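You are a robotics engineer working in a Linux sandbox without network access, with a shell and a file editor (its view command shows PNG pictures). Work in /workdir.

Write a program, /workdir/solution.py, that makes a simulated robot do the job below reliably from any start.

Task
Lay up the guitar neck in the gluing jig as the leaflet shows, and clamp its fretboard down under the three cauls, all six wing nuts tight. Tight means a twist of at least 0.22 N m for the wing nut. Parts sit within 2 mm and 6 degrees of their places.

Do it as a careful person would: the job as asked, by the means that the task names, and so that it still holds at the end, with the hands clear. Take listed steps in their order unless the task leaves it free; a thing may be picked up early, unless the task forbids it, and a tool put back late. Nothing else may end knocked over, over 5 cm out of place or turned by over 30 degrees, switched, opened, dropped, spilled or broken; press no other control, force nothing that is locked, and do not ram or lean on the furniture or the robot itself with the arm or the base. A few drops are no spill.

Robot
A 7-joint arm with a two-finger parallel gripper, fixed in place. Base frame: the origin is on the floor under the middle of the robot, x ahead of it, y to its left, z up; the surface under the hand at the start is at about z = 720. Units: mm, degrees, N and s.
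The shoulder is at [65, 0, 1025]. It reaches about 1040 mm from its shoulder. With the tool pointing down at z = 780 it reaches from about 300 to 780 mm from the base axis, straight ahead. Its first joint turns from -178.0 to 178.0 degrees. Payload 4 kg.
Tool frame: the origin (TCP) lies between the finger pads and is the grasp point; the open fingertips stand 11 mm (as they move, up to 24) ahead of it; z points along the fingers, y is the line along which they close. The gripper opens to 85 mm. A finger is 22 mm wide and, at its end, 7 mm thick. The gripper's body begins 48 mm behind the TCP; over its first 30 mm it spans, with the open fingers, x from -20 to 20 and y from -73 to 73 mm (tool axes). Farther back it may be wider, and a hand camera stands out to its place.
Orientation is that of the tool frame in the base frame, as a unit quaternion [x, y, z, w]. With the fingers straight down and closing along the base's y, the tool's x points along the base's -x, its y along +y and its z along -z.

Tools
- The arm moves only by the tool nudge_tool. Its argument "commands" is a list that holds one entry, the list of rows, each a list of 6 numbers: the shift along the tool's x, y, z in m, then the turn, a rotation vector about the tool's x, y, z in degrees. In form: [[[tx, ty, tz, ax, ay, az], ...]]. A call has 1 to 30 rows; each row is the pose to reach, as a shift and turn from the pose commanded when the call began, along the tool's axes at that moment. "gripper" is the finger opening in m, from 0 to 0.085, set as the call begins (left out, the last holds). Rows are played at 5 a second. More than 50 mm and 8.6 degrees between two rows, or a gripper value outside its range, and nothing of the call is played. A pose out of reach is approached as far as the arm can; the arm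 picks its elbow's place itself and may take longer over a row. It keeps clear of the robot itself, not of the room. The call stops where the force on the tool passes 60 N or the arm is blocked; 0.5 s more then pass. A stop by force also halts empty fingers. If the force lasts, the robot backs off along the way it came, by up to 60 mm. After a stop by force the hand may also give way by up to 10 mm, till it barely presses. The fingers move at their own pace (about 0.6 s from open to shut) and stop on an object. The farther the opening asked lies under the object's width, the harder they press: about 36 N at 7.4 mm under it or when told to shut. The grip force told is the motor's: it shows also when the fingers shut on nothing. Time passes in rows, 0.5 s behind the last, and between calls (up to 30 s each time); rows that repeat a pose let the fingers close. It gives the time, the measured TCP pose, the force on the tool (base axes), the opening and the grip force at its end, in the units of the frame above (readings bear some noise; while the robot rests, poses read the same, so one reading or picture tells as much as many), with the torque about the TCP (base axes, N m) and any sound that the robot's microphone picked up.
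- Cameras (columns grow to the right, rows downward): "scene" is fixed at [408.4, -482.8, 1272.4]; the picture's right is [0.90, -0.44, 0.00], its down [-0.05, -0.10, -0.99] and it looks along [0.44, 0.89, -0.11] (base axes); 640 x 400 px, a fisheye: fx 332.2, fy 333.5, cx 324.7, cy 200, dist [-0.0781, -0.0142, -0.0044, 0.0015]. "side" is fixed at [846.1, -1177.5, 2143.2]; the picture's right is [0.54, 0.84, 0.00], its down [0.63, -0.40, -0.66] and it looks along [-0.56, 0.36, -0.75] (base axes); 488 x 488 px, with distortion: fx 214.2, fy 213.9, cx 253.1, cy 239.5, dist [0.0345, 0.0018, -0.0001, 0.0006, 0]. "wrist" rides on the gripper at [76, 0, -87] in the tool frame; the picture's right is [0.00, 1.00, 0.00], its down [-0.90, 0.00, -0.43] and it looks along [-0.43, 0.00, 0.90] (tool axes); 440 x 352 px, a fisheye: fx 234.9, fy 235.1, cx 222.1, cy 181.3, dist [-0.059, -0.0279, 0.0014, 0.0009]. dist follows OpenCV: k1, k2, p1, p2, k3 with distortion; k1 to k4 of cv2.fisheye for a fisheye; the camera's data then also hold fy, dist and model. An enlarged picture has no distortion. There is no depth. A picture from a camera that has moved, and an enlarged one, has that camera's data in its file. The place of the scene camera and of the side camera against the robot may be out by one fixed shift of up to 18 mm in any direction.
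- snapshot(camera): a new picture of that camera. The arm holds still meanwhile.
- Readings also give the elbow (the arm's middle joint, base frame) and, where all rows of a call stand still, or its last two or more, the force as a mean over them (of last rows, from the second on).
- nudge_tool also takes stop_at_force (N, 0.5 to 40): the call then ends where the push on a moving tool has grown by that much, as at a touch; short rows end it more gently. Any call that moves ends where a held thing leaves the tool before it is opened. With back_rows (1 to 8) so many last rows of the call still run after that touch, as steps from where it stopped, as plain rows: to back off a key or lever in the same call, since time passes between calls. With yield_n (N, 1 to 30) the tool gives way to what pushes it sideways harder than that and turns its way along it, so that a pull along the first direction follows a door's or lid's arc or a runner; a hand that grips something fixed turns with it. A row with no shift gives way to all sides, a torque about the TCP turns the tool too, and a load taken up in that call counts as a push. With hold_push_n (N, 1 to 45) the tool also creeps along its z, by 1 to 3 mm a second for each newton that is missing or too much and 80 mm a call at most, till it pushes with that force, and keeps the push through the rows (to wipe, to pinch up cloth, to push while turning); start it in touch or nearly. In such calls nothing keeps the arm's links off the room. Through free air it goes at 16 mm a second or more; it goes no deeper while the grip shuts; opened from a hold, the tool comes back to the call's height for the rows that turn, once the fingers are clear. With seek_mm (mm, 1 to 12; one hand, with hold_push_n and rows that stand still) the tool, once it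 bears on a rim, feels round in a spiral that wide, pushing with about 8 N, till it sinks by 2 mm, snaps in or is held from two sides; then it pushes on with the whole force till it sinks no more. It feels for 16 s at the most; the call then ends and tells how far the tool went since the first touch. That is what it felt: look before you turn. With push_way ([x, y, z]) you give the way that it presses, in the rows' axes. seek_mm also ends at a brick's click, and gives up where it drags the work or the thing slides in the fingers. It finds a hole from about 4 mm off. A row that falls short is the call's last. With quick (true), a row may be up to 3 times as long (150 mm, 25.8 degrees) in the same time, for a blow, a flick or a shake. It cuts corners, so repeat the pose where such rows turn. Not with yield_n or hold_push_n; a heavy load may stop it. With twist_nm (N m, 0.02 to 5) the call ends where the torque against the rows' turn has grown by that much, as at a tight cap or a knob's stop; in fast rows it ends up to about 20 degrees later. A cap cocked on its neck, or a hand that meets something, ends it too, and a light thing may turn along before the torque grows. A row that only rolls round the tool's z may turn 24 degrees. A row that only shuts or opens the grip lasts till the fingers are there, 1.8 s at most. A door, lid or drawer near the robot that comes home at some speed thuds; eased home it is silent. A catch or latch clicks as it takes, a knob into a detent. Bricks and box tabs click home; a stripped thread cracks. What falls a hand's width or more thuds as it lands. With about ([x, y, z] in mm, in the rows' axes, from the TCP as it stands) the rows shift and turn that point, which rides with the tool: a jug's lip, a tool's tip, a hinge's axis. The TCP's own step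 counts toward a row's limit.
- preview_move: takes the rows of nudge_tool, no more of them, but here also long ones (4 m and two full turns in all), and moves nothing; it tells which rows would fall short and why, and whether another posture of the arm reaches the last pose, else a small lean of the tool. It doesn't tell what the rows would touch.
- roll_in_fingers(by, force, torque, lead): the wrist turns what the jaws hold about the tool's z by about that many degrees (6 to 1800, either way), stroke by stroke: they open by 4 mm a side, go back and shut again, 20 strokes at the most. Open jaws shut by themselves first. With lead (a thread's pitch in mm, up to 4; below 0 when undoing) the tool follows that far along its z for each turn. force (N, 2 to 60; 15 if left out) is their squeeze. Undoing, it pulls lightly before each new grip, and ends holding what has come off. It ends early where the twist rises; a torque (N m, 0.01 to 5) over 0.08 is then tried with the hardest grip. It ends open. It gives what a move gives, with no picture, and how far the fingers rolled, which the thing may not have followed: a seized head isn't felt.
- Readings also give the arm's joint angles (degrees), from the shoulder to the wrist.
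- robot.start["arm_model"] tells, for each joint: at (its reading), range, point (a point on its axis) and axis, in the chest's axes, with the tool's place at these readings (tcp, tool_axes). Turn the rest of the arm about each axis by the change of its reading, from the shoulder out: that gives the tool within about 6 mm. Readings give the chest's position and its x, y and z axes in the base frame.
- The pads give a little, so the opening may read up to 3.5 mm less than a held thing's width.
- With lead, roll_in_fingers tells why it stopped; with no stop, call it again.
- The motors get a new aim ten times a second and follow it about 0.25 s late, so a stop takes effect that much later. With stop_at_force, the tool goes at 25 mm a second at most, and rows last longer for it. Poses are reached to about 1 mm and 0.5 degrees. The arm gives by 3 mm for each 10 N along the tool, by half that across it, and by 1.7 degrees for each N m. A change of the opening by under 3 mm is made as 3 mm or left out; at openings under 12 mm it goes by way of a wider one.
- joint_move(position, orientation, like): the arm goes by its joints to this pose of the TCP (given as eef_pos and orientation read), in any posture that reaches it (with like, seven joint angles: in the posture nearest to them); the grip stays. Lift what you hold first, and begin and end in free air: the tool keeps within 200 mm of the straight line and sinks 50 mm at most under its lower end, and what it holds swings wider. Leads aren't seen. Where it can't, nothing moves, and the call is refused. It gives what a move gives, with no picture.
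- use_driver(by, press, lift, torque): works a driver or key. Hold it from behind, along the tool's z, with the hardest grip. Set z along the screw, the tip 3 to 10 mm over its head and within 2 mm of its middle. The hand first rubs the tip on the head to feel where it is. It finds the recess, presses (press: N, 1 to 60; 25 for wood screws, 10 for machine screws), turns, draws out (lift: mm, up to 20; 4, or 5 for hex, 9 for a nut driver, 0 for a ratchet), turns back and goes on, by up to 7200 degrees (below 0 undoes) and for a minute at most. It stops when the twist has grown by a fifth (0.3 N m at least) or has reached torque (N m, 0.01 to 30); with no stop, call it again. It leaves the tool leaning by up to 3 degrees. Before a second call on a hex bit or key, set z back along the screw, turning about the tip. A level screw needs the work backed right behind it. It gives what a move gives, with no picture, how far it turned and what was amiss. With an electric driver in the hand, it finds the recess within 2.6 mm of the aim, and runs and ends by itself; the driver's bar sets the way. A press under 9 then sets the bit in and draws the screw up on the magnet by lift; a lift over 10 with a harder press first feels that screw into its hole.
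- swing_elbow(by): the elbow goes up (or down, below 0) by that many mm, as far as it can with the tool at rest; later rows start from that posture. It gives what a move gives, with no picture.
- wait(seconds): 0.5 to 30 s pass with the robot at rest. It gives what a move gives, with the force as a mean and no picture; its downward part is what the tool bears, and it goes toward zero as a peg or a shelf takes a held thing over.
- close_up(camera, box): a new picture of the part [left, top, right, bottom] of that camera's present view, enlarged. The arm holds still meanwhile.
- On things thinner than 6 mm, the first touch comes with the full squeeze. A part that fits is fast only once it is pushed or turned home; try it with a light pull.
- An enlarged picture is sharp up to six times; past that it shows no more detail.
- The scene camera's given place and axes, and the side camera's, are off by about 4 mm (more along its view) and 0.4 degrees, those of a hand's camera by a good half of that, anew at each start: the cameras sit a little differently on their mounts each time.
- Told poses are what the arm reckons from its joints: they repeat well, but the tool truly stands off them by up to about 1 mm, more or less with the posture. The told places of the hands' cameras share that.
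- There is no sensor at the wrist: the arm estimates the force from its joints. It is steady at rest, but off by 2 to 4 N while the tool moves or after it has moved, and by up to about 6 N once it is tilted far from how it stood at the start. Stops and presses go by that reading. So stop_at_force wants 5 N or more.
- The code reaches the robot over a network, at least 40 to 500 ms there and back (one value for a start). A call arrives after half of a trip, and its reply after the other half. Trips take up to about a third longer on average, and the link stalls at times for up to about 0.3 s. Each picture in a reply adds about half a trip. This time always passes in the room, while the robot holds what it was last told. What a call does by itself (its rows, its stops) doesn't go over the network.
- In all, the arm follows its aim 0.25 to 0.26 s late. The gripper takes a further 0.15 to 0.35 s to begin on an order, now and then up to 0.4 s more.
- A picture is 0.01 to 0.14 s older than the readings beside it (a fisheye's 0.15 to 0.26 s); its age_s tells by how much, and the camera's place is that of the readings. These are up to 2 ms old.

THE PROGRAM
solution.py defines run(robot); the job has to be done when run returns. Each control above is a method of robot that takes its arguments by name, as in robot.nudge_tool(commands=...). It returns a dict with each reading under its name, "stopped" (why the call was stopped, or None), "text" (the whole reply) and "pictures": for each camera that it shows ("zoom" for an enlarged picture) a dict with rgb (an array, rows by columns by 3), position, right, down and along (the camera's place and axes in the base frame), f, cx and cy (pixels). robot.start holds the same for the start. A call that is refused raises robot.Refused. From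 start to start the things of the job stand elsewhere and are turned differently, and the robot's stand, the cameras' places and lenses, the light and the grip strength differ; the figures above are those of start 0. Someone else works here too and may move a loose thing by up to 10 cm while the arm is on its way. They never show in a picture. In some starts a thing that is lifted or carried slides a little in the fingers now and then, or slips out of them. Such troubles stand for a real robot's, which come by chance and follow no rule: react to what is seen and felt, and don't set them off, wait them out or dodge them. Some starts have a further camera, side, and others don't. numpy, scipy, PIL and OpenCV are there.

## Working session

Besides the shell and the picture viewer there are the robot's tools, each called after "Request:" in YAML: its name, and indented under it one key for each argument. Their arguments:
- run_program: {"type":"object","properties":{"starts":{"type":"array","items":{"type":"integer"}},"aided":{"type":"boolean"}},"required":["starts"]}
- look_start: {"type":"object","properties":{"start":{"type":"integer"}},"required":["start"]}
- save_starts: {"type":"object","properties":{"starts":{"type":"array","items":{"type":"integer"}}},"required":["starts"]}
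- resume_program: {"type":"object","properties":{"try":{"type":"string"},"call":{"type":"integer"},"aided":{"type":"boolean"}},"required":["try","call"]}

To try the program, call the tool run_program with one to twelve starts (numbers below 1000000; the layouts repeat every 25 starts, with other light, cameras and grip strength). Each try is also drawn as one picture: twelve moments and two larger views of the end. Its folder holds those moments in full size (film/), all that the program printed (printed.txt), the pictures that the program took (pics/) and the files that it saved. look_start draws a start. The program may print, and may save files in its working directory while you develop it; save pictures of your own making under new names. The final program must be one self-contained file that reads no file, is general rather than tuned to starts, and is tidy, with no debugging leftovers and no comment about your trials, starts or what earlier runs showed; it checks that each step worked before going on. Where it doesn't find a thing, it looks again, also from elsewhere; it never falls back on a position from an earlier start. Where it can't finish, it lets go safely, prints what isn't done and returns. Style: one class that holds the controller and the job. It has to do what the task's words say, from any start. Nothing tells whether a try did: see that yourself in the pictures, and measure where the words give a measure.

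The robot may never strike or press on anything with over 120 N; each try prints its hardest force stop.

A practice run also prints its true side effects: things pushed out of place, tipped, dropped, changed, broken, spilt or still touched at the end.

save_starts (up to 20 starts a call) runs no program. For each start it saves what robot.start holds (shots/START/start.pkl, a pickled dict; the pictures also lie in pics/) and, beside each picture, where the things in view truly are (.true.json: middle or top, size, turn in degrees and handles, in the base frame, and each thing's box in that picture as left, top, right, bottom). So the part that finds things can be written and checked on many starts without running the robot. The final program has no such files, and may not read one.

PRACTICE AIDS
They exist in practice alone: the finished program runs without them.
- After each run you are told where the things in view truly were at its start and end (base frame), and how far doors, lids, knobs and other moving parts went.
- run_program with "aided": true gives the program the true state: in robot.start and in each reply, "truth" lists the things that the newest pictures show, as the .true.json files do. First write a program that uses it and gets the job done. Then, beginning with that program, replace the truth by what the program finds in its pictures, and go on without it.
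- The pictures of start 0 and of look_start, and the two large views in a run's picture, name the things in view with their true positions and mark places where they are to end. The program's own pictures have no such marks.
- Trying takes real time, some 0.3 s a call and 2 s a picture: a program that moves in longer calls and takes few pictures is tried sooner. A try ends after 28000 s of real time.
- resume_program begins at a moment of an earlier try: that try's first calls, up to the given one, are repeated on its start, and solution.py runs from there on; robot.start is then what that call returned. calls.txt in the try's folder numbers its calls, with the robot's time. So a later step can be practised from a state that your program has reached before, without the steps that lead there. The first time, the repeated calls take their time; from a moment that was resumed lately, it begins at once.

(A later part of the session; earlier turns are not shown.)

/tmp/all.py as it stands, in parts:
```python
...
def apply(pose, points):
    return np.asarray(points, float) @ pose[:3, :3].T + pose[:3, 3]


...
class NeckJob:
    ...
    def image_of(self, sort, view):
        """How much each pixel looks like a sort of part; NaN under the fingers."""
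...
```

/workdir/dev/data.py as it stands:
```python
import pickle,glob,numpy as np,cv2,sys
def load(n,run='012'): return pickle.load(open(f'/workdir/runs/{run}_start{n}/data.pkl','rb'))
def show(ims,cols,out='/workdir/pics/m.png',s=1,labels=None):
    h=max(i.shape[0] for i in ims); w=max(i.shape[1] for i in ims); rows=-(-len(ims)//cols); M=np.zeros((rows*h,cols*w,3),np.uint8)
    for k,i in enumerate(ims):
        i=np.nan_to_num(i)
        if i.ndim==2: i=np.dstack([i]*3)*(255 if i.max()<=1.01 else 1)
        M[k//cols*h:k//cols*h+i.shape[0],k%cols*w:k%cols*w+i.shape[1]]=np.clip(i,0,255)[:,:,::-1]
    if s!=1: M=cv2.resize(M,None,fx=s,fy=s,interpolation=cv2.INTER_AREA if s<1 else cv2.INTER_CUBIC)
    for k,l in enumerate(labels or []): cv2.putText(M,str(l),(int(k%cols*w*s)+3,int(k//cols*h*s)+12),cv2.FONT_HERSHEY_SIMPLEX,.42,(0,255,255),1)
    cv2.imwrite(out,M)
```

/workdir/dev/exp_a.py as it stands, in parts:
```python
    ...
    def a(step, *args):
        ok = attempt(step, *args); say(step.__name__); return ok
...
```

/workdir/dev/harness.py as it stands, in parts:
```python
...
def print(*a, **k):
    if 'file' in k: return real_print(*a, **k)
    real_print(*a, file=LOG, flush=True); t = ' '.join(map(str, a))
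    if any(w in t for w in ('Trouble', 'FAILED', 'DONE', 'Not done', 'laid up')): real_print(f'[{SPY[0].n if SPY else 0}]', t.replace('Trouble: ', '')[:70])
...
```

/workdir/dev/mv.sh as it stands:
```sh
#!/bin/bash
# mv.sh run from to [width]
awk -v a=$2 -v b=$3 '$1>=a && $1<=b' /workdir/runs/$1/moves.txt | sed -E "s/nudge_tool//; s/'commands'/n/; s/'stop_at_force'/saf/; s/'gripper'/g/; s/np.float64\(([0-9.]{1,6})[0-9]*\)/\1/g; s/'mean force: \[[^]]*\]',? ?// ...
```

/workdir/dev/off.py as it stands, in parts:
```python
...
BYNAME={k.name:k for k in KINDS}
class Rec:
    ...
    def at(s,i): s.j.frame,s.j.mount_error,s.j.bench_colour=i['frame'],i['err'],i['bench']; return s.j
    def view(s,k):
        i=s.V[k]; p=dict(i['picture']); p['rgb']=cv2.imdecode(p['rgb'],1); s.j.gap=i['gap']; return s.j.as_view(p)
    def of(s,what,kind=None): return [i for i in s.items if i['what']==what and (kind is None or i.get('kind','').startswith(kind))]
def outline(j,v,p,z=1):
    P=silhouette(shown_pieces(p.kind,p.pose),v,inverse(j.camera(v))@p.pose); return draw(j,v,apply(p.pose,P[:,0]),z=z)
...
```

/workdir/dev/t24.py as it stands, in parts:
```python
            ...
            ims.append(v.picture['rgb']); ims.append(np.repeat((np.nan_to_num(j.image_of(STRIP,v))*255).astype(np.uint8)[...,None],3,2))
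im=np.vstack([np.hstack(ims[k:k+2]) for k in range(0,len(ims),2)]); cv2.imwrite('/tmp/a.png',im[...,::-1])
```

Request:
run_program:
  starts: [25,26,27,28,29,30,31,32,33,34,35,36]
  aided: true

```text
start 25: the program ran to its end; ended at 2172 s after 881 calls; force stops 0; side effects: none; picture: runs/027_start25/film.png
truly, at the start (base frame, mm): truss rod middle [316.0, 358.0, 733.0], turned -45.0 degrees; carbon strip middle [340.0, 382.0, 733.0], turned -45.0 degrees; carbon strip middle [364.0, 407.0, 733.0], turned -45.0 degrees; slotted fretboard middle [277.0, 319.0, 731.0], turned -45.0 degrees; bone nut middle [574.0, 91.0, 726.0], turned -114.0 degrees; cork-faced caul middle [554.0, 14.0, 729.0], turned 42.0 degrees; cork-faced caul middle [536.0, 155.0, 729.0], turned -26.0 degrees; cork-faced caul middle [668.0, 133.0, 729.0], turned 85.0 degrees; wing nut middle [216.0, 589.0, 727.0], turned -43.0 degrees; wing nut middle [186.0, 574.0, 727.0], turned -74.0 degrees; wing nut middle [9.0, 744.0, 727.0], turned -24.0 degrees; wing nut middle [48.0, 678.0, 727.0], turned -17.0 degrees; wing nut middle [-15.0, 605.0, 727.0], turned -32.0 degrees; wing nut middle [137.0, 751.0, 727.0], turned 84.0 degrees
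truly, at the end (base frame, mm): truss rod middle [483.0, 424.0, 755.0], turned -45.0 degrees; carbon strip middle [482.0, 405.0, 755.0], turned -45.0 degrees; carbon strip middle [502.0, 425.0, 755.0], turned -45.0 degrees; slotted fretboard middle [491.0, 416.0, 763.0], turned -45.0 degrees; bone nut middle [325.0, 579.0, 763.0], turned -45.0 degrees; cork-faced caul middle [606.0, 300.0, 775.0], turned 135.0 degrees; cork-faced caul middle [486.0, 421.0, 775.0], turned -45.0 degrees; cork-faced caul middle [366.0, 542.0, 775.0], turned 135.0 degrees; wing nut middle [639.0, 334.0, 795.0], turned 136.0 degrees; wing nut middle [398.0, 575.0, 795.0], turned 165.0 degrees; wing nut middle [452.0, 388.0, 795.0], turned 1.0 degrees; wing nut middle [518.0, 455.0, 795.0], turned 51.0 degrees; wing nut middle [332.0, 508.0, 795.0], turned -161.0 degrees; wing nut middle [572.0, 268.0, 795.0], turned -2.0 degrees; leaflet middle [576.0, 630.0, 853.0], turned -41.0 degrees
truly, parts that move: tool box lid turns from 0 (shut) to 105 (open) degrees: -0 at the start, -0 to -0 on the way, -0 at the end; right tool box catch turns from 0 (shut) to 100 (open) degrees: -0 at the start, -0 to -0 on the way, -0 at the end
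[123] the fingers did not shut on the carbon strip.
[877] The neck is laid up, and all six wing nuts are tight.

start 26: the program ran to its end; ended at 2365 s after 1445 calls; force stops 0; side effects: none; picture: runs/027_start26/film.png
truly, at the start (base frame, mm): truss rod middle [352.0, 394.0, 733.0], turned -45.0 degrees; carbon strip middle [376.0, 418.0, 733.0], turned -45.0 degrees; carbon strip middle [400.0, 442.0, 733.0], turned -45.0 degrees; slotted fretboard middle [312.0, 354.0, 731.0], turned -45.0 degrees; bone nut middle [545.0, 199.0, 726.0], turned 89.0 degrees; cork-faced caul middle [667.0, 92.0, 729.0], turned -44.0 degrees; cork-faced caul middle [575.0, 142.0, 729.0], turned 141.0 degrees; cork-faced caul middle [632.0, 126.0, 729.0], turned -49.0 degrees; wing nut middle [86.0, 553.0, 728.0], turned -146.0 degrees; wing nut middle [321.0, 541.0, 728.0], turned -57.0 degrees; wing nut middle [211.0, 802.0, 727.0], turned 9.0 degrees; wing nut middle [82.0, 715.0, 727.0], turned -61.0 degrees; wing nut middle [134.0, 627.0, 729.0], turned -20.0 degrees; wing nut middle [154.0, 716.0, 727.0], turned 176.0 degrees
truly, at the end (base frame, mm): truss rod middle [518.0, 459.0, 755.0], turned -45.0 degrees; carbon strip middle [518.0, 440.0, 755.0], turned -45.0 degrees; carbon strip middle [537.0, 460.0, 755.0], turned -45.0 degrees; slotted fretboard middle [526.0, 451.0, 763.0], turned -45.0 degrees; bone nut middle [362.0, 616.0, 763.0], turned 135.0 degrees; cork-faced caul middle [400.0, 577.0, 775.0], turned -45.0 degrees; cork-faced caul middle [573.0, 143.0, 729.0], turned 138.0 degrees; cork-faced caul middle [382.0, 479.0, 743.0], turned 45.0 degrees; wing nut middle [86.0, 553.0, 728.0], turned -146.0 degrees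; wing nut middle [321.0, 541.0, 728.0], turned -57.0 degrees; wing nut middle [211.0, 802.0, 727.0], turned 9.0 degrees; wing nut middle [82.0, 715.0, 727.0], turned -61.0 degrees; wing nut middle [134.0, 627.0, 729.0], turned -20.0 degrees; wing nut middle [154.0, 716.0, 727.0], turned 176.0 degrees
truly, parts that move: tool box lid turns from 0 (shut) to 105 (open) degrees: -0 at the start, -0 to -0 on the way, -0 at the end; right tool box catch turns from 0 (shut) to 100 (open) degrees: -0 at the start, -0 to -0 on the way, -0 at the end
[207] the caul does not sit in its place.
[361] the caul does not go into its place.
[520] the caul does not go into its place.
[672] the caul does not go into its place.
[868] the caul does not go into its place.
[1054] the caul does not go into its place.
[1248] the caul does not go into its place.
[1431] the caul does not go into its place.
[1441] Not done: a caul, a caul, a caul, a wing nut, a wing nut, tightening a

start 27: the program ran to its end; ended at 2796 s after 1073 calls; force stops 0; side effects: none; picture: runs/027_start27/film.png
truly, at the start (base frame, mm): truss rod middle [281.0, 394.0, 733.0], turned -45.0 degrees; carbon strip middle [305.0, 418.0, 733.0], turned -45.0 degrees; carbon strip middle [329.0, 442.0, 733.0], turned -45.0 degrees; slotted fretboard middle [241.0, 354.0, 731.0], turned -45.0 degrees; bone nut middle [542.0, 137.0, 726.0], turned 142.0 degrees; cork-faced caul middle [466.0, 209.0, 729.0], turned 128.0 degrees; cork-faced caul middle [494.0, 166.0, 729.0], turned -50.0 degrees; cork-faced caul middle [735.0, 275.0, 729.0], turned -99.0 degrees; wing nut middle [-79.0, 738.0, 727.0], turned 168.0 degrees; wing nut middle [155.0, 609.0, 727.0], turned 28.0 degrees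; wing nut middle [129.0, 668.0, 727.0], turned 2.0 degrees; wing nut middle [98.0, 588.0, 727.0], turned 153.0 degrees; wing nut middle [-14.0, 702.0, 727.0], turned -148.0 degrees; wing nut middle [89.0, 763.0, 727.0], turned -99.0 degrees
truly, at the end (base frame, mm): truss rod middle [447.0, 459.0, 755.0], turned -45.0 degrees; carbon strip middle [447.0, 440.0, 755.0], turned -45.0 degrees; carbon strip middle [466.0, 460.0, 755.0], turned -45.0 degrees; slotted fretboard middle [455.0, 451.0, 763.0], turned -45.0 degrees; bone nut middle [290.0, 615.0, 763.0], turned 135.0 degrees; cork-faced caul middle [450.0, 456.0, 775.0], turned 135.0 degrees; cork-faced caul middle [330.0, 576.0, 775.0], turned -45.0 degrees; cork-faced caul middle [570.0, 336.0, 775.0], turned -45.0 degrees; wing nut middle [416.0, 424.0, 795.0], turned 7.0 degrees; wing nut middle [363.0, 610.0, 795.0], turned 60.0 degrees; wing nut middle [537.0, 303.0, 795.0], turned 179.0 degrees; wing nut middle [483.0, 490.0, 795.0], turned 23.0 degrees; wing nut middle [296.0, 544.0, 795.0], turned 23.0 degrees; wing nut middle [603.0, 370.0, 795.0], turned 41.0 degrees; leaflet middle [565.0, 616.0, 853.0], turned -46.0 degrees
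truly, parts that move: tool box lid turns from 0 (shut) to 105 (open) degrees: -0 at the start, -0 to -0 on the way, -0 at the end
[84] the fingers did not shut on the carbon strip.
[141] the fingers did not shut on the carbon strip.
[171] the fingers did not shut on the carbon strip.
[216] the carbon strip does not sit in its place.
[247] the fingers did not shut on the carbon strip.
[277] the fingers did not shut on the carbon strip.
[1069] The neck is laid up, and all six wing nuts are tight.

start 28: the program ran to its end; ended at 74 s after 83 calls; force stops 0; side effects: none; picture: runs/027_start28/film.png
truly, at the start (base frame, mm): truss rod middle [477.0, 180.0, 733.0], turned -90.0 degrees; carbon strip middle [511.0, 180.0, 733.0], turned -90.0 degrees; carbon strip middle [545.0, 180.0, 733.0], turned -90.0 degrees; slotted fretboard middle [421.0, 180.0, 731.0], turned -90.0 degrees; bone nut middle [579.0, -186.0, 726.0], turned 22.0 degrees; cork-faced caul middle [473.0, -111.0, 729.0], turned -73.0 degrees; cork-faced caul middle [385.0, -151.0, 729.0], turned 1.0 degrees; cork-faced caul middle [487.0, -247.0, 729.0], turned 59.0 degrees; wing nut middle [559.0, 503.0, 727.0], turned 33.0 degrees; wing nut middle [402.0, 505.0, 729.0], turned -138.0 degrees; wing nut middle [625.0, 594.0, 727.0], turned 105.0 degrees; wing nut middle [418.0, 439.0, 726.0], turned -33.0 degrees; wing nut middle [537.0, 423.0, 727.0], turned 47.0 degrees; wing nut middle [553.0, 627.0, 727.0], turned -63.0 degrees
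truly, at the end (base frame, mm): truss rod middle [477.0, 180.0, 733.0], turned -90.0 degrees; carbon strip middle [511.0, 180.0, 733.0], turned -90.0 degrees; carbon strip middle [545.0, 180.0, 733.0], turned -90.0 degrees; slotted fretboard middle [421.0, 180.0, 731.0], turned -90.0 degrees; bone nut middle [579.0, -186.0, 726.0], turned 22.0 degrees; cork-faced caul middle [473.0, -111.0, 729.0], turned -73.0 degrees; cork-faced caul middle [385.0, -151.0, 729.0], turned 1.0 degrees; cork-faced caul middle [487.0, -247.0, 729.0], turned 59.0 degrees; wing nut middle [402.0, 505.0, 729.0], turned -138.0 degrees; wing nut middle [418.0, 439.0, 726.0], turned -33.0 degrees
[5] the arm did not reach its goal.
[10] the arm did not reach its goal.
[15] the arm did not reach its goal.
[20] the arm did not reach its goal.
[25] the arm did not reach its goal.
[30] the arm did not reach its goal.
[35] the arm did not reach its goal.
[40] the arm did not reach its goal.
[45] the arm did not reach its goal.
[50] the arm did not reach its goal.
[55] the arm did not reach its goal.
[60] the arm did not reach its goal.
[65] the arm did not reach its goal.
[70] the arm did not reach its goal.
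[75] the arm did not reach its goal.
[80] the arm did not reach its goal.
[80] Not done: finding the jig, the truss rod, a carbon strip, a carbon str
Traceback (most recent call last):
  File "solution.py", line 1683, in run
    for x in (-170, 170): job.look((x, 0, 60), 260, 300)
                          ~~~~~~~~^^^^^^^^^^^^^^^^^^^^^^
  File "solution.py", line 679, in look
    self.travel(poses[costs.argmin()], gripper=0.085)
    ~~~~~~~~~~~^^^^^^^^^^^^^^^^^^^^^^^^^^^^^^^^^^^^^^
  File "solution.py", line 607, in travel
    if self.run_rows(poses + [goal], **options):
       ~~~~~~~~~~~~~^^^^^^^^^^^^^^^^^^^^^^^^^^^
  File "solution.py", line 577, in run_rows
    if joint and self.play(joint, **options) or self.play(chunk, **options):
                                                ~~~~~~~~~^^^^^^^^^^^^^^^^^^
  File "solution.py", line 501, in play
    self.note(self.robot.nudge_tool(commands=[rows], **options))
              ~~~~~~~~~~~~~~~~~~~~~^^^^^^^^^^^^^^^^^^^^^^^^^^^^
  File "solution.py", line 1610, in call
    o = f(**kw); s.n += 1
Refused: row 1 steps farther than a row can; nothing moved

start 29: the program ran to its end; ended at 2083 s after 828 calls; force stops 0; side effects: none; picture: runs/027_start29/film.png
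truly, at the start (base frame, mm): truss rod middle [427.0, 80.0, 733.0], turned -90.0 degrees; carbon strip middle [461.0, 80.0, 733.0], turned -90.0 degrees; carbon strip middle [495.0, 80.0, 733.0], turned -90.0 degrees; slotted fretboard middle [371.0, 80.0, 731.0], turned -90.0 degrees; bone nut middle [304.0, -70.0, 726.0], turned -174.0 degrees; cork-faced caul middle [444.0, -190.0, 729.0], turned -100.0 degrees; cork-faced caul middle [672.0, -303.0, 729.0], turned 113.0 degrees; cork-faced caul middle [477.0, -332.0, 729.0], turned 143.0 degrees; wing nut middle [357.0, 472.0, 727.0], turned -168.0 degrees; wing nut middle [570.0, 468.0, 727.0], turned -109.0 degrees; wing nut middle [313.0, 280.0, 727.0], turned -79.0 degrees; wing nut middle [494.0, 415.0, 727.0], turned -99.0 degrees; wing nut middle [388.0, 526.0, 727.0], turned 156.0 degrees; wing nut middle [462.0, 526.0, 727.0], turned -104.0 degrees
truly, at the end (base frame, mm): truss rod middle [591.0, 10.0, 755.0], turned -90.0 degrees; carbon strip middle [577.0, -4.0, 755.0], turned -90.0 degrees; carbon strip middle [605.0, -4.0, 755.0], turned -90.0 degrees; slotted fretboard middle [591.0, -3.0, 763.0], turned -90.0 degrees; bone nut middle [590.0, 229.0, 763.0], turned -90.0 degrees; cork-faced caul middle [591.0, 4.0, 775.0], turned -90.0 degrees; cork-faced caul middle [592.0, -165.0, 775.0], turned 90.0 degrees; cork-faced caul middle [591.0, 175.0, 775.0], turned 90.0 degrees; wing nut middle [638.0, 175.0, 795.0], turned 138.0 degrees; wing nut middle [544.0, -165.0, 795.0], turned 135.0 degrees; wing nut middle [638.0, -165.0, 795.0], turned 6.0 degrees; wing nut middle [638.0, 5.0, 795.0], turned 143.0 degrees; wing nut middle [544.0, 175.0, 795.0], turned -20.0 degrees; wing nut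 middle [544.0, 5.0, 795.0], turned 153.0 degrees; leaflet middle [812.0, 82.0, 853.0], turned -101.0 degrees
truly, parts that move: tool box lid turns from 0 (shut) to 105 (open) degrees: -0 at the start, -0 to -0 on the way, -0 at the end
[81] the fingers did not shut on the carbon strip.
[111] the fingers did not shut on the carbon strip.
[824] The neck is laid up, and all six wing nuts are tight.

start 30: the program ran to its end; ended at 2604 s after 1084 calls; force stops 0; side effects: none; picture: runs/027_start30/film.png
truly, at the start (base frame, mm): truss rod middle [493.0, 252.0, 733.0], turned -45.0 degrees; carbon strip middle [517.0, 276.0, 733.0], turned -45.0 degrees; carbon strip middle [541.0, 300.0, 733.0], turned -45.0 degrees; slotted fretboard middle [453.0, 213.0, 731.0], turned -45.0 degrees; cork-faced caul middle [694.0, 46.0, 729.0], turned -45.0 degrees; cork-faced caul middle [710.0, 6.0, 729.0], turned -45.0 degrees; cork-faced caul middle [659.0, -69.0, 729.0], turned 43.0 degrees; wing nut middle [270.0, 524.0, 731.0], turned 122.0 degrees; wing nut middle [319.0, 638.0, 727.0], turned 96.0 degrees; wing nut middle [116.0, 503.0, 727.0], turned 45.0 degrees; wing nut middle [245.0, 579.0, 727.0], turned 117.0 degrees; wing nut middle [366.0, 458.0, 727.0], turned -169.0 degrees; wing nut middle [314.0, 556.0, 727.0], turned 69.0 degrees
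truly, at the end (base frame, mm): truss rod middle [659.0, 318.0, 755.0], turned -45.0 degrees; carbon strip middle [659.0, 299.0, 755.0], turned -45.0 degrees; carbon strip middle [679.0, 318.0, 755.0], turned -45.0 degrees; slotted fretboard middle [668.0, 310.0, 763.0], turned -45.0 degrees; bone nut middle [504.0, 475.0, 763.0], turned -45.0 degrees; cork-faced caul middle [662.0, 316.0, 775.0], turned -45.0 degrees; cork-faced caul middle [782.0, 195.0, 775.0], turned -45.0 degrees; cork-faced caul middle [542.0, 436.0, 775.0], turned 135.0 degrees; wing nut middle [749.0, 162.0, 795.0], turned -135.0 degrees; wing nut middle [629.0, 282.0, 795.0], turned -40.0 degrees; wing nut middle [508.0, 402.0, 795.0], turned -5.0 degrees; wing nut middle [575.0, 469.0, 795.0], turned 146.0 degrees; wing nut middle [815.0, 228.0, 795.0], turned 52.0 degrees; wing nut middle [695.0, 348.0, 795.0], turned 34.0 degrees; leaflet middle [755.0, 497.0, 853.0], turned -46.0 degrees
truly, parts that move: tool box lid turns from 0 (shut) to 105 (open) degrees: -0 at the start, -0 to -0 on the way, -0 at the end; right tool box catch turns from 0 (shut) to 100 (open) degrees: -0 at the start, -0 to -0 on the way, -0 at the end
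[82] the carbon strip slipped out of the fingers.
[112] the fingers did not shut on the carbon strip.
[142] the fingers did not shut on the carbon strip.
[198] the fingers did not shut on the carbon strip.
[335] the caul slipped out of the fingers.
[446] the wing nut slipped out of the fingers.
[491] the wing nut slipped out of the fingers.
[653] the wing nut is no longer where it was.
[862] the wing nut slipped out of the fingers.
[1080] The neck is laid up, and all six wing nuts are tight.

start 31: the program ran to its end; ended at 2202 s after 908 calls; force stops 0; side effects: none; picture: runs/027_start31/film.png
truly, at the start (base frame, mm): truss rod middle [316.0, 358.0, 733.0], turned -45.0 degrees; carbon strip middle [340.0, 382.0, 733.0], turned -45.0 degrees; carbon strip middle [364.0, 407.0, 733.0], turned -45.0 degrees; slotted fretboard middle [277.0, 319.0, 731.0], turned -45.0 degrees; bone nut middle [594.0, -15.0, 726.0], turned -17.0 degrees; cork-faced caul middle [505.0, 61.0, 729.0], turned -179.0 degrees; cork-faced caul middle [587.0, 150.0, 729.0], turned -46.0 degrees; cork-faced caul middle [711.0, 146.0, 729.0], turned -96.0 degrees; wing nut middle [-42.0, 588.0, 727.0], turned 118.0 degrees; wing nut middle [130.0, 568.0, 729.0], turned -92.0 degrees; wing nut middle [147.0, 774.0, 727.0], turned 109.0 degrees; wing nut middle [-5.0, 615.0, 727.0], turned 122.0 degrees; wing nut middle [89.0, 600.0, 728.0], turned 21.0 degrees; wing nut middle [47.0, 709.0, 727.0], turned 27.0 degrees
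truly, at the end (base frame, mm): truss rod middle [483.0, 423.0, 755.0], turned -45.0 degrees; carbon strip middle [482.0, 405.0, 755.0], turned -45.0 degrees; carbon strip middle [502.0, 425.0, 755.0], turned -45.0 degrees; slotted fretboard middle [491.0, 416.0, 763.0], turned -45.0 degrees; bone nut middle [326.0, 581.0, 763.0], turned -45.0 degrees; cork-faced caul middle [605.0, 302.0, 775.0], turned 135.0 degrees; cork-faced caul middle [365.0, 542.0, 775.0], turned -45.0 degrees; cork-faced caul middle [486.0, 421.0, 775.0], turned -45.0 degrees; wing nut middle [398.0, 575.0, 795.0], turned 55.0 degrees; wing nut middle [452.0, 388.0, 795.0], turned 172.0 degrees; wing nut middle [572.0, 268.0, 795.0], turned -67.0 degrees; wing nut middle [332.0, 508.0, 795.0], turned -1.0 degrees; wing nut middle [639.0, 334.0, 795.0], turned 62.0 degrees; wing nut middle [518.0, 455.0, 795.0], turned 35.0 degrees; leaflet middle [608.0, 599.0, 853.0], turned -50.0 degrees
truly, parts that move: tool box lid turns from 0 (shut) to 105 (open) degrees: -0 at the start, -0 to -0 on the way, -0 at the end; right tool box catch turns from 0 (shut) to 100 (open) degrees: -0 at the start, -0 to -0 on the way, -0 at the end
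[276] the wing nut has not run down its thread.
[535] the wing nut is no longer where it was.
[548] the arm was stopped on its way.
[904] The neck is laid up, and all six wing nuts are tight.

start 32: the program ran to its end; ended at 2152 s after 807 calls; force stops 0; side effects: none; picture: runs/027_start32/film.png
truly, at the start (base frame, mm): truss rod middle [493.0, 182.0, 733.0], turned -45.0 degrees; carbon strip middle [517.0, 206.0, 733.0], turned -45.0 degrees; carbon strip middle [485.0, 30.0, 725.0], turned -42.0 degrees; slotted fretboard middle [453.0, 142.0, 731.0], turned -45.0 degrees; cork-faced caul middle [747.0, 30.0, 729.0], turned -143.0 degrees; cork-faced caul middle [710.0, -66.0, 729.0], turned -46.0 degrees; cork-faced caul middle [784.0, -97.0, 729.0], turned -45.0 degrees; wing nut middle [204.0, 318.0, 727.0], turned -106.0 degrees; wing nut middle [163.0, 539.0, 727.0], turned 37.0 degrees; wing nut middle [345.0, 414.0, 727.0], turned 55.0 degrees; wing nut middle [116.0, 508.0, 727.0], turned 36.0 degrees; wing nut middle [379.0, 609.0, 727.0], turned -107.0 degrees; wing nut middle [88.0, 434.0, 727.0], turned -28.0 degrees
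truly, at the end (base frame, mm): truss rod middle [660.0, 247.0, 755.0], turned -45.0 degrees; carbon strip middle [678.0, 248.0, 755.0], turned -45.0 degrees; carbon strip middle [659.0, 228.0, 755.0], turned -45.0 degrees; slotted fretboard middle [668.0, 239.0, 763.0], turned -45.0 degrees; bone nut middle [502.0, 403.0, 763.0], turned 135.0 degrees; cork-faced caul middle [663.0, 245.0, 775.0], turned 135.0 degrees; cork-faced caul middle [542.0, 364.0, 775.0], turned -45.0 degrees; cork-faced caul middle [783.0, 124.0, 775.0], turned -45.0 degrees; wing nut middle [815.0, 158.0, 795.0], turned 27.0 degrees; wing nut middle [508.0, 332.0, 795.0], turned -64.0 degrees; wing nut middle [749.0, 91.0, 795.0], turned 75.0 degrees; wing nut middle [695.0, 278.0, 795.0], turned 47.0 degrees; wing nut middle [629.0, 211.0, 795.0], turned -152.0 degrees; wing nut middle [575.0, 398.0, 795.0], turned -142.0 degrees; leaflet middle [810.0, 390.0, 853.0], turned -45.0 degrees
truly, parts that move: tool box lid turns from 0 (shut) to 105 (open) degrees: -0 at the start, -0 to -0 on the way, -0 at the end
[803] The neck is laid up, and all six wing nuts are tight.

start 33: the program ran to its end; ended at 2730 s after 1046 calls; force stops 0; side effects: none; picture: runs/027_start33/film.png
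truly, at the start (base frame, mm): truss rod middle [477.0, 130.0, 733.0], turned -90.0 degrees; carbon strip middle [511.0, 130.0, 733.0], turned -90.0 degrees; carbon strip middle [545.0, 130.0, 733.0], turned -90.0 degrees; slotted fretboard middle [421.0, 130.0, 731.0], turned -90.0 degrees; bone nut middle [572.0, 78.0, 726.0], turned 167.0 degrees; cork-faced caul middle [500.0, -170.0, 729.0], turned 77.0 degrees; cork-faced caul middle [426.0, -280.0, 729.0], turned -169.0 degrees; cork-faced caul middle [568.0, -270.0, 729.0], turned 78.0 degrees; wing nut middle [527.0, 357.0, 727.0], turned 47.0 degrees; wing nut middle [398.0, 443.0, 727.0], turned 93.0 degrees; wing nut middle [574.0, 593.0, 727.0], turned -78.0 degrees; wing nut middle [516.0, 562.0, 727.0], turned -17.0 degrees; wing nut middle [353.0, 374.0, 727.0], turned 93.0 degrees; wing nut middle [590.0, 496.0, 727.0], turned -132.0 degrees
truly, at the end (base frame, mm): truss rod middle [641.0, 59.0, 755.0], turned -90.0 degrees; carbon strip middle [627.0, 46.0, 755.0], turned -90.0 degrees; carbon strip middle [655.0, 46.0, 755.0], turned -90.0 degrees; slotted fretboard middle [641.0, 47.0, 763.0], turned -90.0 degrees; bone nut middle [640.0, 280.0, 763.0], turned 90.0 degrees; cork-faced caul middle [641.0, 56.0, 775.0], turned 90.0 degrees; cork-faced caul middle [641.0, -115.0, 775.0], turned -90.0 degrees; cork-faced caul middle [642.0, 226.0, 775.0], turned 90.0 degrees; wing nut middle [594.0, 55.0, 795.0], turned -45.0 degrees; wing nut middle [688.0, 55.0, 795.0], turned -25.0 degrees; wing nut middle [688.0, -115.0, 795.0], turned -32.0 degrees; wing nut middle [594.0, 225.0, 795.0], turned -28.0 degrees; wing nut middle [688.0, 225.0, 795.0], turned -77.0 degrees; wing nut middle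 [594.0, -115.0, 795.0], turned -45.0 degrees; leaflet middle [859.0, 159.0, 853.0], turned -99.0 degrees
truly, parts that move: tool box lid turns from 0 (shut) to 105 (open) degrees: -0 at the start, -0 to -0 on the way, -0 at the end
[83] the fingers did not shut on the carbon strip.
[140] the carbon strip slipped out of the fingers.
[174] the fingers did not shut on the carbon strip.
[208] the fingers did not shut on the carbon strip.
[242] the fingers did not shut on the carbon strip.
[501] the wing nut is no longer where it was.
[1042] The neck is laid up, and all six wing nuts are tight.

start 34: the program ran to its end; ended at 2553 s after 1004 calls; force stops 0; side effects: none; picture: runs/027_start34/film.png
truly, at the start (base frame, mm): truss rod middle [477.0, 180.0, 733.0], turned -90.0 degrees; carbon strip middle [511.0, 180.0, 733.0], turned -90.0 degrees; carbon strip middle [545.0, 180.0, 733.0], turned -90.0 degrees; slotted fretboard middle [421.0, 180.0, 731.0], turned -90.0 degrees; bone nut middle [399.0, -147.0, 726.0], turned -165.0 degrees; cork-faced caul middle [496.0, -93.0, 729.0], turned -104.0 degrees; cork-faced caul middle [488.0, -190.0, 729.0], turned -111.0 degrees; cork-faced caul middle [519.0, -272.0, 729.0], turned 106.0 degrees; wing nut middle [470.0, 643.0, 727.0], turned -164.0 degrees; wing nut middle [559.0, 483.0, 727.0], turned 159.0 degrees; wing nut middle [423.0, 487.0, 728.0], turned 75.0 degrees; wing nut middle [348.0, 420.0, 727.0], turned -67.0 degrees; wing nut middle [386.0, 601.0, 727.0], turned -130.0 degrees; wing nut middle [621.0, 593.0, 727.0], turned 127.0 degrees
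truly, at the end (base frame, mm): truss rod middle [641.0, 108.0, 755.0], turned -90.0 degrees; carbon strip middle [627.0, 96.0, 755.0], turned -90.0 degrees; carbon strip middle [655.0, 96.0, 755.0], turned -90.0 degrees; slotted fretboard middle [641.0, 97.0, 763.0], turned -90.0 degrees; bone nut middle [640.0, 330.0, 763.0], turned 90.0 degrees; cork-faced caul middle [641.0, -65.0, 775.0], turned -90.0 degrees; cork-faced caul middle [641.0, 105.0, 775.0], turned -90.0 degrees; cork-faced caul middle [641.0, 275.0, 775.0], turned 90.0 degrees; wing nut middle [594.0, 105.0, 795.0], turned -30.0 degrees; wing nut middle [594.0, -65.0, 795.0], turned -48.0 degrees; wing nut middle [688.0, -65.0, 795.0], turned -76.0 degrees; wing nut middle [688.0, 275.0, 795.0], turned 21.0 degrees; wing nut middle [594.0, 275.0, 795.0], turned -157.0 degrees; wing nut middle [688.0, 105.0, 795.0], turned -57.0 degrees; leaflet middle [837.0, 91.0, 853.0], turned -87.0 degrees
truly, parts that move: tool box lid turns from 0 (shut) to 105 (open) degrees: -0 at the start, -0 to -0 on the way, -0 at the end; right tool box catch turns from 0 (shut) to 100 (open) degrees: -0 at the start, -0 to -0 on the way, -0 at the end
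[83] the fingers did not shut on the carbon strip.
[113] the fingers did not shut on the carbon strip.
[143] the fingers did not shut on the carbon strip.
[718] the fingers did not shut on the wing nut.
[1000] The neck is laid up, and all six wing nuts are tight.

start 35: the program ran to its end; ended at 2961 s after 1231 calls; force stops 0; side effects: none; picture: runs/027_start35/film.png
truly, at the start (base frame, mm): truss rod middle [316.0, 429.0, 733.0], turned -45.0 degrees; carbon strip middle [340.0, 453.0, 733.0], turned -45.0 degrees; carbon strip middle [364.0, 477.0, 733.0], turned -45.0 degrees; slotted fretboard middle [277.0, 390.0, 731.0], turned -45.0 degrees; bone nut middle [614.0, 227.0, 726.0], turned 18.0 degrees; cork-faced caul middle [494.0, 230.0, 729.0], turned -43.0 degrees; cork-faced caul middle [529.0, 161.0, 729.0], turned -41.0 degrees; cork-faced caul middle [621.0, 110.0, 729.0], turned 4.0 degrees; wing nut middle [101.0, 789.0, 727.0], turned 51.0 degrees; wing nut middle [28.0, 798.0, 727.0], turned -35.0 degrees; wing nut middle [39.0, 563.0, 727.0], turned -8.0 degrees; wing nut middle [109.0, 656.0, 728.0], turned -86.0 degrees; wing nut middle [157.0, 710.0, 727.0], turned 13.0 degrees; wing nut middle [-12.0, 679.0, 727.0], turned -97.0 degrees
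truly, at the end (base frame, mm): truss rod middle [482.0, 494.0, 755.0], turned -45.0 degrees; carbon strip middle [482.0, 476.0, 755.0], turned -45.0 degrees; carbon strip middle [502.0, 495.0, 755.0], turned -45.0 degrees; slotted fretboard middle [491.0, 486.0, 763.0], turned -45.0 degrees; bone nut middle [325.0, 650.0, 763.0], turned 135.0 degrees; cork-faced caul middle [604.0, 372.0, 775.0], turned -45.0 degrees; cork-faced caul middle [485.0, 492.0, 775.0], turned -45.0 degrees; cork-faced caul middle [365.0, 612.0, 775.0], turned -45.0 degrees; wing nut middle [639.0, 405.0, 795.0], turned 65.0 degrees; wing nut middle [518.0, 525.0, 795.0], turned -130.0 degrees; wing nut middle [398.0, 646.0, 795.0], turned 66.0 degrees; wing nut middle [452.0, 459.0, 795.0], turned -171.0 degrees; wing nut middle [572.0, 339.0, 795.0], turned 162.0 degrees; wing nut middle [332.0, 579.0, 795.0], turned -118.0 degrees; leaflet middle [608.0, 650.0, 853.0], turned -49.0 degrees
truly, parts that move: tool box lid turns from 0 (shut) to 105 (open) degrees: -0 at the start, -0 to -0 on the way, -0 at the end; right tool box catch turns from 0 (shut) to 100 (open) degrees: -0 at the start, -0 to -0 on the way, -0 at the end
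[81] the fingers did not shut on the carbon strip.
[111] the fingers did not shut on the carbon strip.
[141] the fingers did not shut on the carbon strip.
[171] the fingers did not shut on the carbon strip.
[227] the fingers did not shut on the carbon strip.
[257] the fingers did not shut on the carbon strip.
[287] the fingers did not shut on the carbon strip.
[365] the fingers did not shut on the bone nut.
[501] the caul slipped out of the fingers.
[725] the wing nut slipped out of the fingers.
[738] the arm was stopped on its way.
[804] the wing nut is no longer where it was.
[1029] the wing nut has not run down its thread.
[1227] The neck is laid up, and all six wing nuts are tight.

start 36: the program ran to its end; ended at 866 s after 429 calls; force stops 0; side effects: none; picture: runs/027_start36/film.png
truly, at the start (base frame, mm): truss rod middle [477.0, 130.0, 733.0], turned -90.0 degrees; carbon strip middle [362.0, 398.0, 725.0], turned -89.0 degrees; carbon strip middle [545.0, 130.0, 733.0], turned -90.0 degrees; slotted fretboard middle [421.0, 130.0, 731.0], turned -90.0 degrees; bone nut middle [458.0, -300.0, 726.0], turned -176.0 degrees; cork-faced caul middle [471.0, -169.0, 729.0], turned -116.0 degrees; cork-faced caul middle [404.0, -290.0, 729.0], turned -169.0 degrees; cork-faced caul middle [558.0, -299.0, 729.0], turned 81.0 degrees; wing nut middle [562.0, 619.0, 727.0], turned -67.0 degrees; wing nut middle [487.0, 461.0, 729.0], turned 110.0 degrees; wing nut middle [541.0, 362.0, 727.0], turned -86.0 degrees; wing nut middle [702.0, 533.0, 727.0], turned -52.0 degrees; wing nut middle [408.0, 561.0, 727.0], turned -50.0 degrees; wing nut middle [425.0, 398.0, 727.0], turned 151.0 degrees; leaflet middle [853.0, 152.0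, 853.0], turned -89.0 degrees
truly, at the end (base frame, mm): truss rod middle [641.0, 59.0, 755.0], turned -90.0 degrees; carbon strip middle [655.0, 45.0, 755.0], turned -90.0 degrees; carbon strip middle [545.0, 130.0, 733.0], turned -90.0 degrees; slotted fretboard middle [421.0, 130.0, 731.0], turned -90.0 degrees; bone nut middle [458.0, -300.0, 726.0], turned -176.0 degrees; cork-faced caul middle [471.0, -169.0, 729.0], turned -116.0 degrees; cork-faced caul middle [404.0, -290.0, 729.0], turned -169.0 degrees; cork-faced caul middle [558.0, -299.0, 729.0], turned 81.0 degrees; wing nut middle [562.0, 619.0, 727.0], turned -67.0 degrees; wing nut middle [487.0, 461.0, 729.0], turned 110.0 degrees; wing nut middle [541.0, 362.0, 727.0], turned -86.0 degrees; wing nut middle [702.0, 533.0, 727.0], turned -52.0 degrees; wing nut middle [408.0, 561.0, 727.0], turned -50.0 degrees; wing nut middle [425.0, 398.0, 727.0], turned 151.0 degrees; leaflet middle [853.0, 152.0, 853.0], turned -89.0 degrees
[70] the truss rod does not sit in its place.
[126] the fingers did not shut on the carbon strip.
[156] the fingers did not shut on the carbon strip.
[212] the fingers did not shut on the carbon strip.
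[242] the fingers did not shut on the carbon strip.
[272] the fingers did not shut on the carbon strip.
[302] the fingers did not shut on the carbon strip.
[332] the fingers did not shut on the carbon strip.
[362] the fingers did not shut on the carbon strip.
[392] the fingers did not shut on the carbon strip.
[422] the fingers did not shut on the carbon strip.
[425] Not done: a carbon strip, the fretboard, the bone nut, a caul, a caul,
```

```bash
cd /workdir/dev; python3 t21.py 027 | cut -c1-520; grep -E 'settle (carbon|truss|fret)|short|feel' ../runs/027_start36/log.txt | head -24; grep -hE 'settle (truss|fret)' ../runs/027_start*/log.txt | cut -c1-90 | awk '{print $3,$(NF-6),$(NF-2)}' | tr '\n' ';'
```

```text
start25 trus8 carb0 carb0 **SHUT@123 carb0 fret0 bone0 caul0++ wing10/t91 wing10 wing10/t90 wing0 wing10/t90 wing10 wing20/t91 wing0 wing0/t120 wing40/t120 wing10 wing20/t90c89 wing10/t119 wing30/t119 wing0
start26 trus0 carb0+ fret0 bone0 caul0 caul8+ caul0++++
start27 trus8 carb0 **SHUT@84 carb0 carb0 **SHUT@141 carb0 **SHUT@171 carb0 carb0 **SHUT@247 carb0 **SHUT@277 carb0 fret0 bone0 caul0+ caul8 wing10/t89 wing20 wing0/t90 wing0 wing0/t91 wing0 wing20/t91 wing30/t119 wing0 wing10/t91c90 wing10/t119 wing30/t119 wing10 wing10/t90c60 wing40/t120 wing0
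start28 
start29 trus8 carb0 **SHUT@81 carb0 **SHUT@111 carb0+ fret16 bone20 caul0 caul8 caul0 wing10/t91 wing20 wing0/t91 wing0 wing10/t90 wing10 wing20/t90 wing10 wing20/t90 wing40/t119 wing0 wing20/t91 wing10
start30 trus0 carb0 **SLIP@82 carb0 **SHUT@112 carb0 **SHUT@142 carb0 carb0 **SHUT@198 carb0 fret0 bone10 caul0 caul8 caul16 **SLIP@335 caul16 wing0/t92 wing10 wing0/t91 **SLIP@446 wing10/t89 wing0 **SLIP@491 wing0/t120 wing30/t119 wing0 wing0/t92 wing10 **here it was.@653 wing10/t90 wing20 wing0/t92 wing0 wing0/t119c60 wing30/t120 **SLIP@862 wing40/t120 wing20 wing40
start31 trus8 carb0+ fret0 bone0 caul0++ wing10/t90 wing0 wing10/t89 wing0 wing20/t91 wing10 wing20/t90 wing0 **here it was.@535 wing10 wing10/t120 wing30/t120 wing10 wing40/t89 wing30/t120 wing0
start32 trus0 carb0+ fret0 bone20c90 bone0 caul0+ caul25 wing20/t94 wing30/t120 wing0 wing10/t89 wing0 wing10/t89 wing10 wing20/t91 wing0 wing40/t92 wing20 wing40/t119 wing40/t120 wing10
start33 trus8 carb0 **SHUT@83 carb0 carb0 **SLIP@140 carb0 **SHUT@174 carb0 **SHUT@208 carb0 **SHUT@242 carb0 fret0 bone10c90 bone0 caul0++ wing10/t90 wing10 wing0/t89 **here it was.@501 wing20/t90 wing0 wing20/t91 wing0 wing0/t119 wing30/t119 wing0 wing30/t91 wing10 wing10/t91c90 wing10/t119 wing30/t119 wing0
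start34 trus8 carb0 **SHUT@83 carb0 **SHUT@113 carb0 **SHUT@143 carb0+ fret0 bone10 caul0+ caul8 wing10/t90 wing10 wing10/t91 wing0 wing20/t91 wing30/t119 wing0 wing40/t91 wing40/t120 wing0 wing0/t121 **SHUT@718 wing10/t90r-18c90 wing40/t118 wing0 wing10/t90c90 wing30/t119 wing0
start35 trus0 carb0 **SHUT@81 carb0 **SHUT@111 carb0 **SHUT@141 carb0 **SHUT@171 carb0 carb0 **SHUT@227 carb0 **SHUT@257 carb0 **SHUT@287 carb0 fret0 bone10 **SHUT@365 bone0/t90r90c90 bone30/t90r90c90+ bone0 caul8 caul0 caul0 **SLIP@501 caul0 wing10/t95 wing20 wing10/t91 wing0 wing40/t91 wing10 **SLIP@725 wing0/t116 wing30/t119 wing10 **here it was.@804 wing10 wing0/t119 wing30/t120 wing0 wing40/t89 wing10 wing10/t90c60 wing30/t120 wing0
start36 trus8 trus0 carb0 **SHUT@126 carb0 **SHUT@156 carb0 carb0 **SHUT@212 carb0 **SHUT@242 carb0 **SHUT@272 carb0 **SHUT@302 carb0 **SHUT@332 carb0 **SHUT@362 carb0 **SHUT@392 carb0 **SHUT@422 **aul, a caul,@425
  [52] settle truss rod at [ -66.  -164.    14.7] tilt 1 share 0.85 score 0.79
   short 0.85 bite 6.1 pitch 0.9
   feel [48.2 40.3]
  [96] settle truss rod at [-1.5  0.2 40.3] tilt 2 share 0.86 score 0.79
   short -0.29 bite 5.6 pitch 0.7
   feel [39.6 40.3]
  [122] settle carbon strip at [-343.6 -279.1   13.4] tilt 1 share 0.74 score 0.66
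  [152] settle carbon strip at [-74.3 -96.1  20.9] tilt 0 share 0.76 score 0.48
  [182] settle carbon strip at [-343.  -278.6    3.5] tilt 1 share 0.75 score 0.72
   short 0.87 bite 6.1 pitch 1.1
   feel [39.7 40.1]
  [208] settle carbon strip at [-74.2 -96.1  20.5] tilt 0 share 0.76 score 0.48
  [238] settle carbon strip at [-76.1 -96.1  21.4] tilt 0 share 0.77 score 0.48
  [268] settle carbon strip at [-75.5 -96.2  20.3] tilt 1 share 0.75 score 0.48
  [298] settle carbon strip at [-74. -96.  19.] tilt 1 share 0.75 score 0.49
  [328] settle carbon strip at [-74.  -96.1  23.1] tilt 1 share 0.76 score 0.49
  [358] settle carbon strip at [-76.1 -96.2  21.7] tilt 0 share 0.77 score 0.47
  [388] settle carbon strip at [-75.9 -96.2  19.3] tilt 0 share 0.76 score 0.49
  [418] settle carbon strip at [-76.  -96.1  20.2] tilt 0 share 0.76 score 0.49
truss ] 0.90;fretboard 10.7] 0.99;truss 13.2] 0.80;fretboard 12.5] 0.99;truss 13.8] 0.91;fretboard ] 0.99;truss 19.2] 0.94;fretboard ] 0.91;truss ] 0.80;fretboard 9.8] 0.99;truss 14.6] 0.90;fretboard 10.1] 0.90;truss ] 0.89;fretboard 10.3] 0.99;truss 13.2] 0.84;fretboard 11.1] 1.00;truss 14.5] 0.90;fretboard ] 0.99;truss 12.1] 0.90;fretboard 10.2] 0.98;truss 14.7] 0.85;truss 40.3] 0.86;
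```

```bash
cd /workdir/dev; ./mv.sh 027_start28 1 7 330; grep -v settle ../runs/027_start26/log.txt | sed -n '14,60p' | cut -c1-100
```

```text
1 2.5  {n: 26,g: 0.085} p [494.7,-12.8,342.0] F [-0.6,-0.5,-0.4] T [0.06,-0.14,0.05] gap 85.1 0.1 [137,-65,57,90,66,117,176] None ['out of reach,approached as far as the arm can: row 9 (row 9: joint 6,7 at its end (1 is at the shoulder); short by 5.0 mm and 7.0 degrees)']
2 3.4 swing_elbow {'by': 200} p [494.6,-13.0,342.1] F [-0.6,-0.4,-0.3] T [0.06,-0.13,0.06] gap 85.1 0.1 [137,-65,57,90,66,117,176] None ['out of reach,approached as far as the arm can: row 1']
3 4.2  {n: 18} p [494.7,-13.1,341.3] F [-0.2,0.3,-0.7] T [-0.02,-0.08,0.1] gap 85.1 0.1 [137,-65,57,90,66,117,175] None ['out of reach,approached as far as the arm can: row 1 (row 1: joint 6,7 at its end (1 is at the shoulder); short by 5.0 mm and 7.0 degrees)']
4 5.0  {n: 18} p [494.1,-12.1,341.2] F [-1.0,-0.2,-0.1] T [0.09,-0.17,0.11] gap 85.1 0.0 [137,-65,57,90,67,117,176] None ['out of reach,approached as far as the arm can: row 1 (row 1: joint 6,7 at its end (1 is at the shoulder); short by 5.0 mm and 7.0 degrees)']
5 5.8  {n: 18} p [493.3,-11.3,340.1] F [0.4,0.2,0.2] T [0.06,0.03,0.11] gap 85.1 0.1 [137,-65,57,91,66,117,175] None ['out of reach,approached as far as the arm can: row 1 (row 1: joint 6,7 at its end (1 is at the shoulder); short by 6.0 mm and 7.0 degrees)']
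6 6.8  {n: 19,g: 0.085} p [493.2,-11.5,340.1] F [-0.8,0.0,1.0] T [0.06,-0.09,0.08] gap 85.1 0.1 [137,-65,56,91,67,117,176] None ['out of reach,approached as far as the arm can: row 2 (row 2: joint 6,7 at its end (1 is at the shoulder); short by 6.0 mm and 7.0 degrees)']
7 7.7 swing_elbow {'by': 200} p [493.2,-11.4,340.1] F [-0.8,0.0,1.0] T [0.09,-0.07,0.07] gap 85.1 0.1 [137,-65,56,91,67,117,176] None ['out of reach,approached as far as the arm can: row 1']
   feel [40.  40.1]
== lay_bar call 127 t=270.0
   feel [45.6 46.2]
== lay_board call 153 t=317.3
   squared 44.0 20.8 [-0.2  0.2  0.5]
   feel [48.8]
== stand_bone call 177 t=364.4
  [188] INHAND caul [ -0.2 -61.4  -0.3] tilt 0
   poke 0.0 0.0 0.0 32.88
   poke -0.9 1.5588 0.0 32.78
   poke -0.9 -1.5588 0.0 32.48
   poke 0.9 1.5588 0.0 32.08
   poke 0.9 -1.5588 0.0 32.38
   poke -1.8 0.0 0.0 32.08
   feel [60.6]
Trouble: the caul does not sit in its place.
   down 22.84
   down 19.24
   poke -0.9 -1.5588 0.0 33.46
   down 19.64
   down 17.76
   down 17.75
   down 18.83
   down 18.95
   down 19.22
   poke -0.9 1.5588 -2.0 34.57
   poke -0.9 1.5588 2.0 34.48
   down 23.16
   poke -0.9 -1.5588 2.0 32.26
   down 23.44
   down 23.22
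   down 23.64
   down 23.15
   down 26.36
   down 18.24
   down 28.75
   poke 1.8 0.0 2.0 32.73
   poke 0.0 3.1176 0.0 33.13
   down 18.54
   down 18.33
   down 26.95
   poke 2.7 1.5588 0.0 32.93
   down 17.85
   down 28.43
   poke -1.8 -3.1176 0.0 34.26
   down 29.56
   down 16.43
```

```bash
cd /workdir/dev; cat > t27.py <<'EOF'
from off import *
ims=[]
for run,kind,call,n in (('027_start36','carbon',208,4),('027_start26','caul',183,2),):
    R=Rec(run); i=min(R.of('settle',kind),key=lambda i:abs(i['call']-call)); j=R.at(i); print(i['call'],i['share'],i['score'],apply(i['result'],BYNAME[i['kind']].middle),apply(i['pose'],BYNAME[i['kind']].middle))
    p=SimpleNamespace(kind=BYNAME[i['kind']],pose=i['result'])
    for k in i['views']:
        v=R.view(k); a=outline(j,v,p); b=np.repeat((np.nan_to_num(j.image_of(p.kind,v))*255).astype(np.uint8)[...,None],3,2)
        ims.append(np.vstack([a[70:370,70:370],b[70:370,70:370]]) if n==4 else cv2.resize(np.vstack([a,b]),(300,600),interpolation=cv2.INTER_AREA))
cv2.imwrite('/tmp/a.png',np.hstack(ims)[...,::-1])
EOF
python3 t27.py; grep -n 'settle caul' ../runs/027_start26/log.txt | head -4; ls ../runs/027_start28; cat ../runs/027_start28/calls.txt | head -3; python3 - <<'EOF'
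import pickle,glob
for n in range(0,12):
    s=pickle.load(open(f'/workdir/shots/{n}/start.pkl','rb')); print(n,s['joint angles'],s['eef_pos'],s['orientation'])
EOF
```

```text
208 0.7577922314330748 0.4787193 [-74.16 -96.14  20.5 ] [-76.  -96.   12.5]
181 0.9930555555555556 0.8865626 [ 312.51 -154.79    9.42] [ 312.  -154.     9.5]
26:  [181] settle caul at [ 312.5 -154.8    9.4] tilt 1 share 0.99 score 0.89
36:  [229] settle caul at [ 361.5 -154.8   10. ] tilt 1 share 0.99 score 0.87
84:  [392] settle caul at [ 361.  -152.5    9.2] tilt 0 share 0.97 score 0.87
131:  [541] settle caul at [ 417.9 -290.    11.5] tilt 0 share 0.05 score 0.07
calls.txt
film
film.png
log.txt
moves.txt
pics
printed.txt
rec.pkl
solution.py
state40.pkl
state80.pkl
1 2.5 s nudge_tool
2 3.4 s swing_elbow
3 4.2 s nudge_tool
0 [91.3, 22.6, -1.8, 86.4, 0.7, 71.0, 86.8] [38.9, 458.1, 1001.9] [0.0, 1.0, 0.0, 0.0]
1 [-11.8, 20.7, -48.7, 86.1, 15.7, 80.1, 142.1] [441.9, 157.6, 1059.2] [0.003, 1.0, 0.0, 0.001]
2 [44.5, 14.8, -3.1, 84.4, 0.7, 80.9, 132.4] [344.1, 305.3, 1072.6] [0.0, 1.0, 0.001, -0.001]
3 [65.5, 17.1, -1.5, 83.5, 0.4, 79.3, 112.9] [230.6, 397.9, 1059.5] [0.0, 1.0, 0.0, 0.0]
4 [64.9, 16.0, 3.4, 79.9, -1.0, 84.1, 118.5] [257.6, 380.8, 1086.7] [0.0, 1.0, 0.0, -0.001]
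5 [30.6, 14.5, -8.0, 79.9, 2.0, 85.8, 141.4] [393.8, 248.5, 1099.9] [0.001, 1.0, 0.0, 0.0]
6 [36.3, 19.2, -8.2, 90.5, 2.9, 70.6, 135.0] [378.9, 291.4, 1008.7] [0.0, 1.0, 0.0, 0.0]
7 [67.5, 17.1, -0.9, 81.4, 0.2, 81.5, 111.6] [219.8, 403.6, 1070.8] [0.0, 1.0, 0.0, 0.0]
8 [-24.1, 25.0, -61.8, 91.8, 22.4, 76.8, 139.4] [442.5, 126.3, 1030.0] [-0.001, 1.0, 0.0, 0.0]
9 [42.6, 13.5, -2.2, 98.7, 0.5, 67.7, 135.0] [337.2, 273.2, 1005.5] [0.001, 1.0, 0.001, 0.0]
10 [49.3, 10.4, -0.8, 85.8, 0.1, 83.8, 129.9] [309.1, 297.9, 1095.2] [0.0, 1.0, 0.0, 0.0]
11 [-22.6, 23.9, -66.7, 81.3, 21.9, 88.9, 137.4] [436.0, 144.8, 1098.4] [0.0, 1.0, 0.0, 0.0]
```

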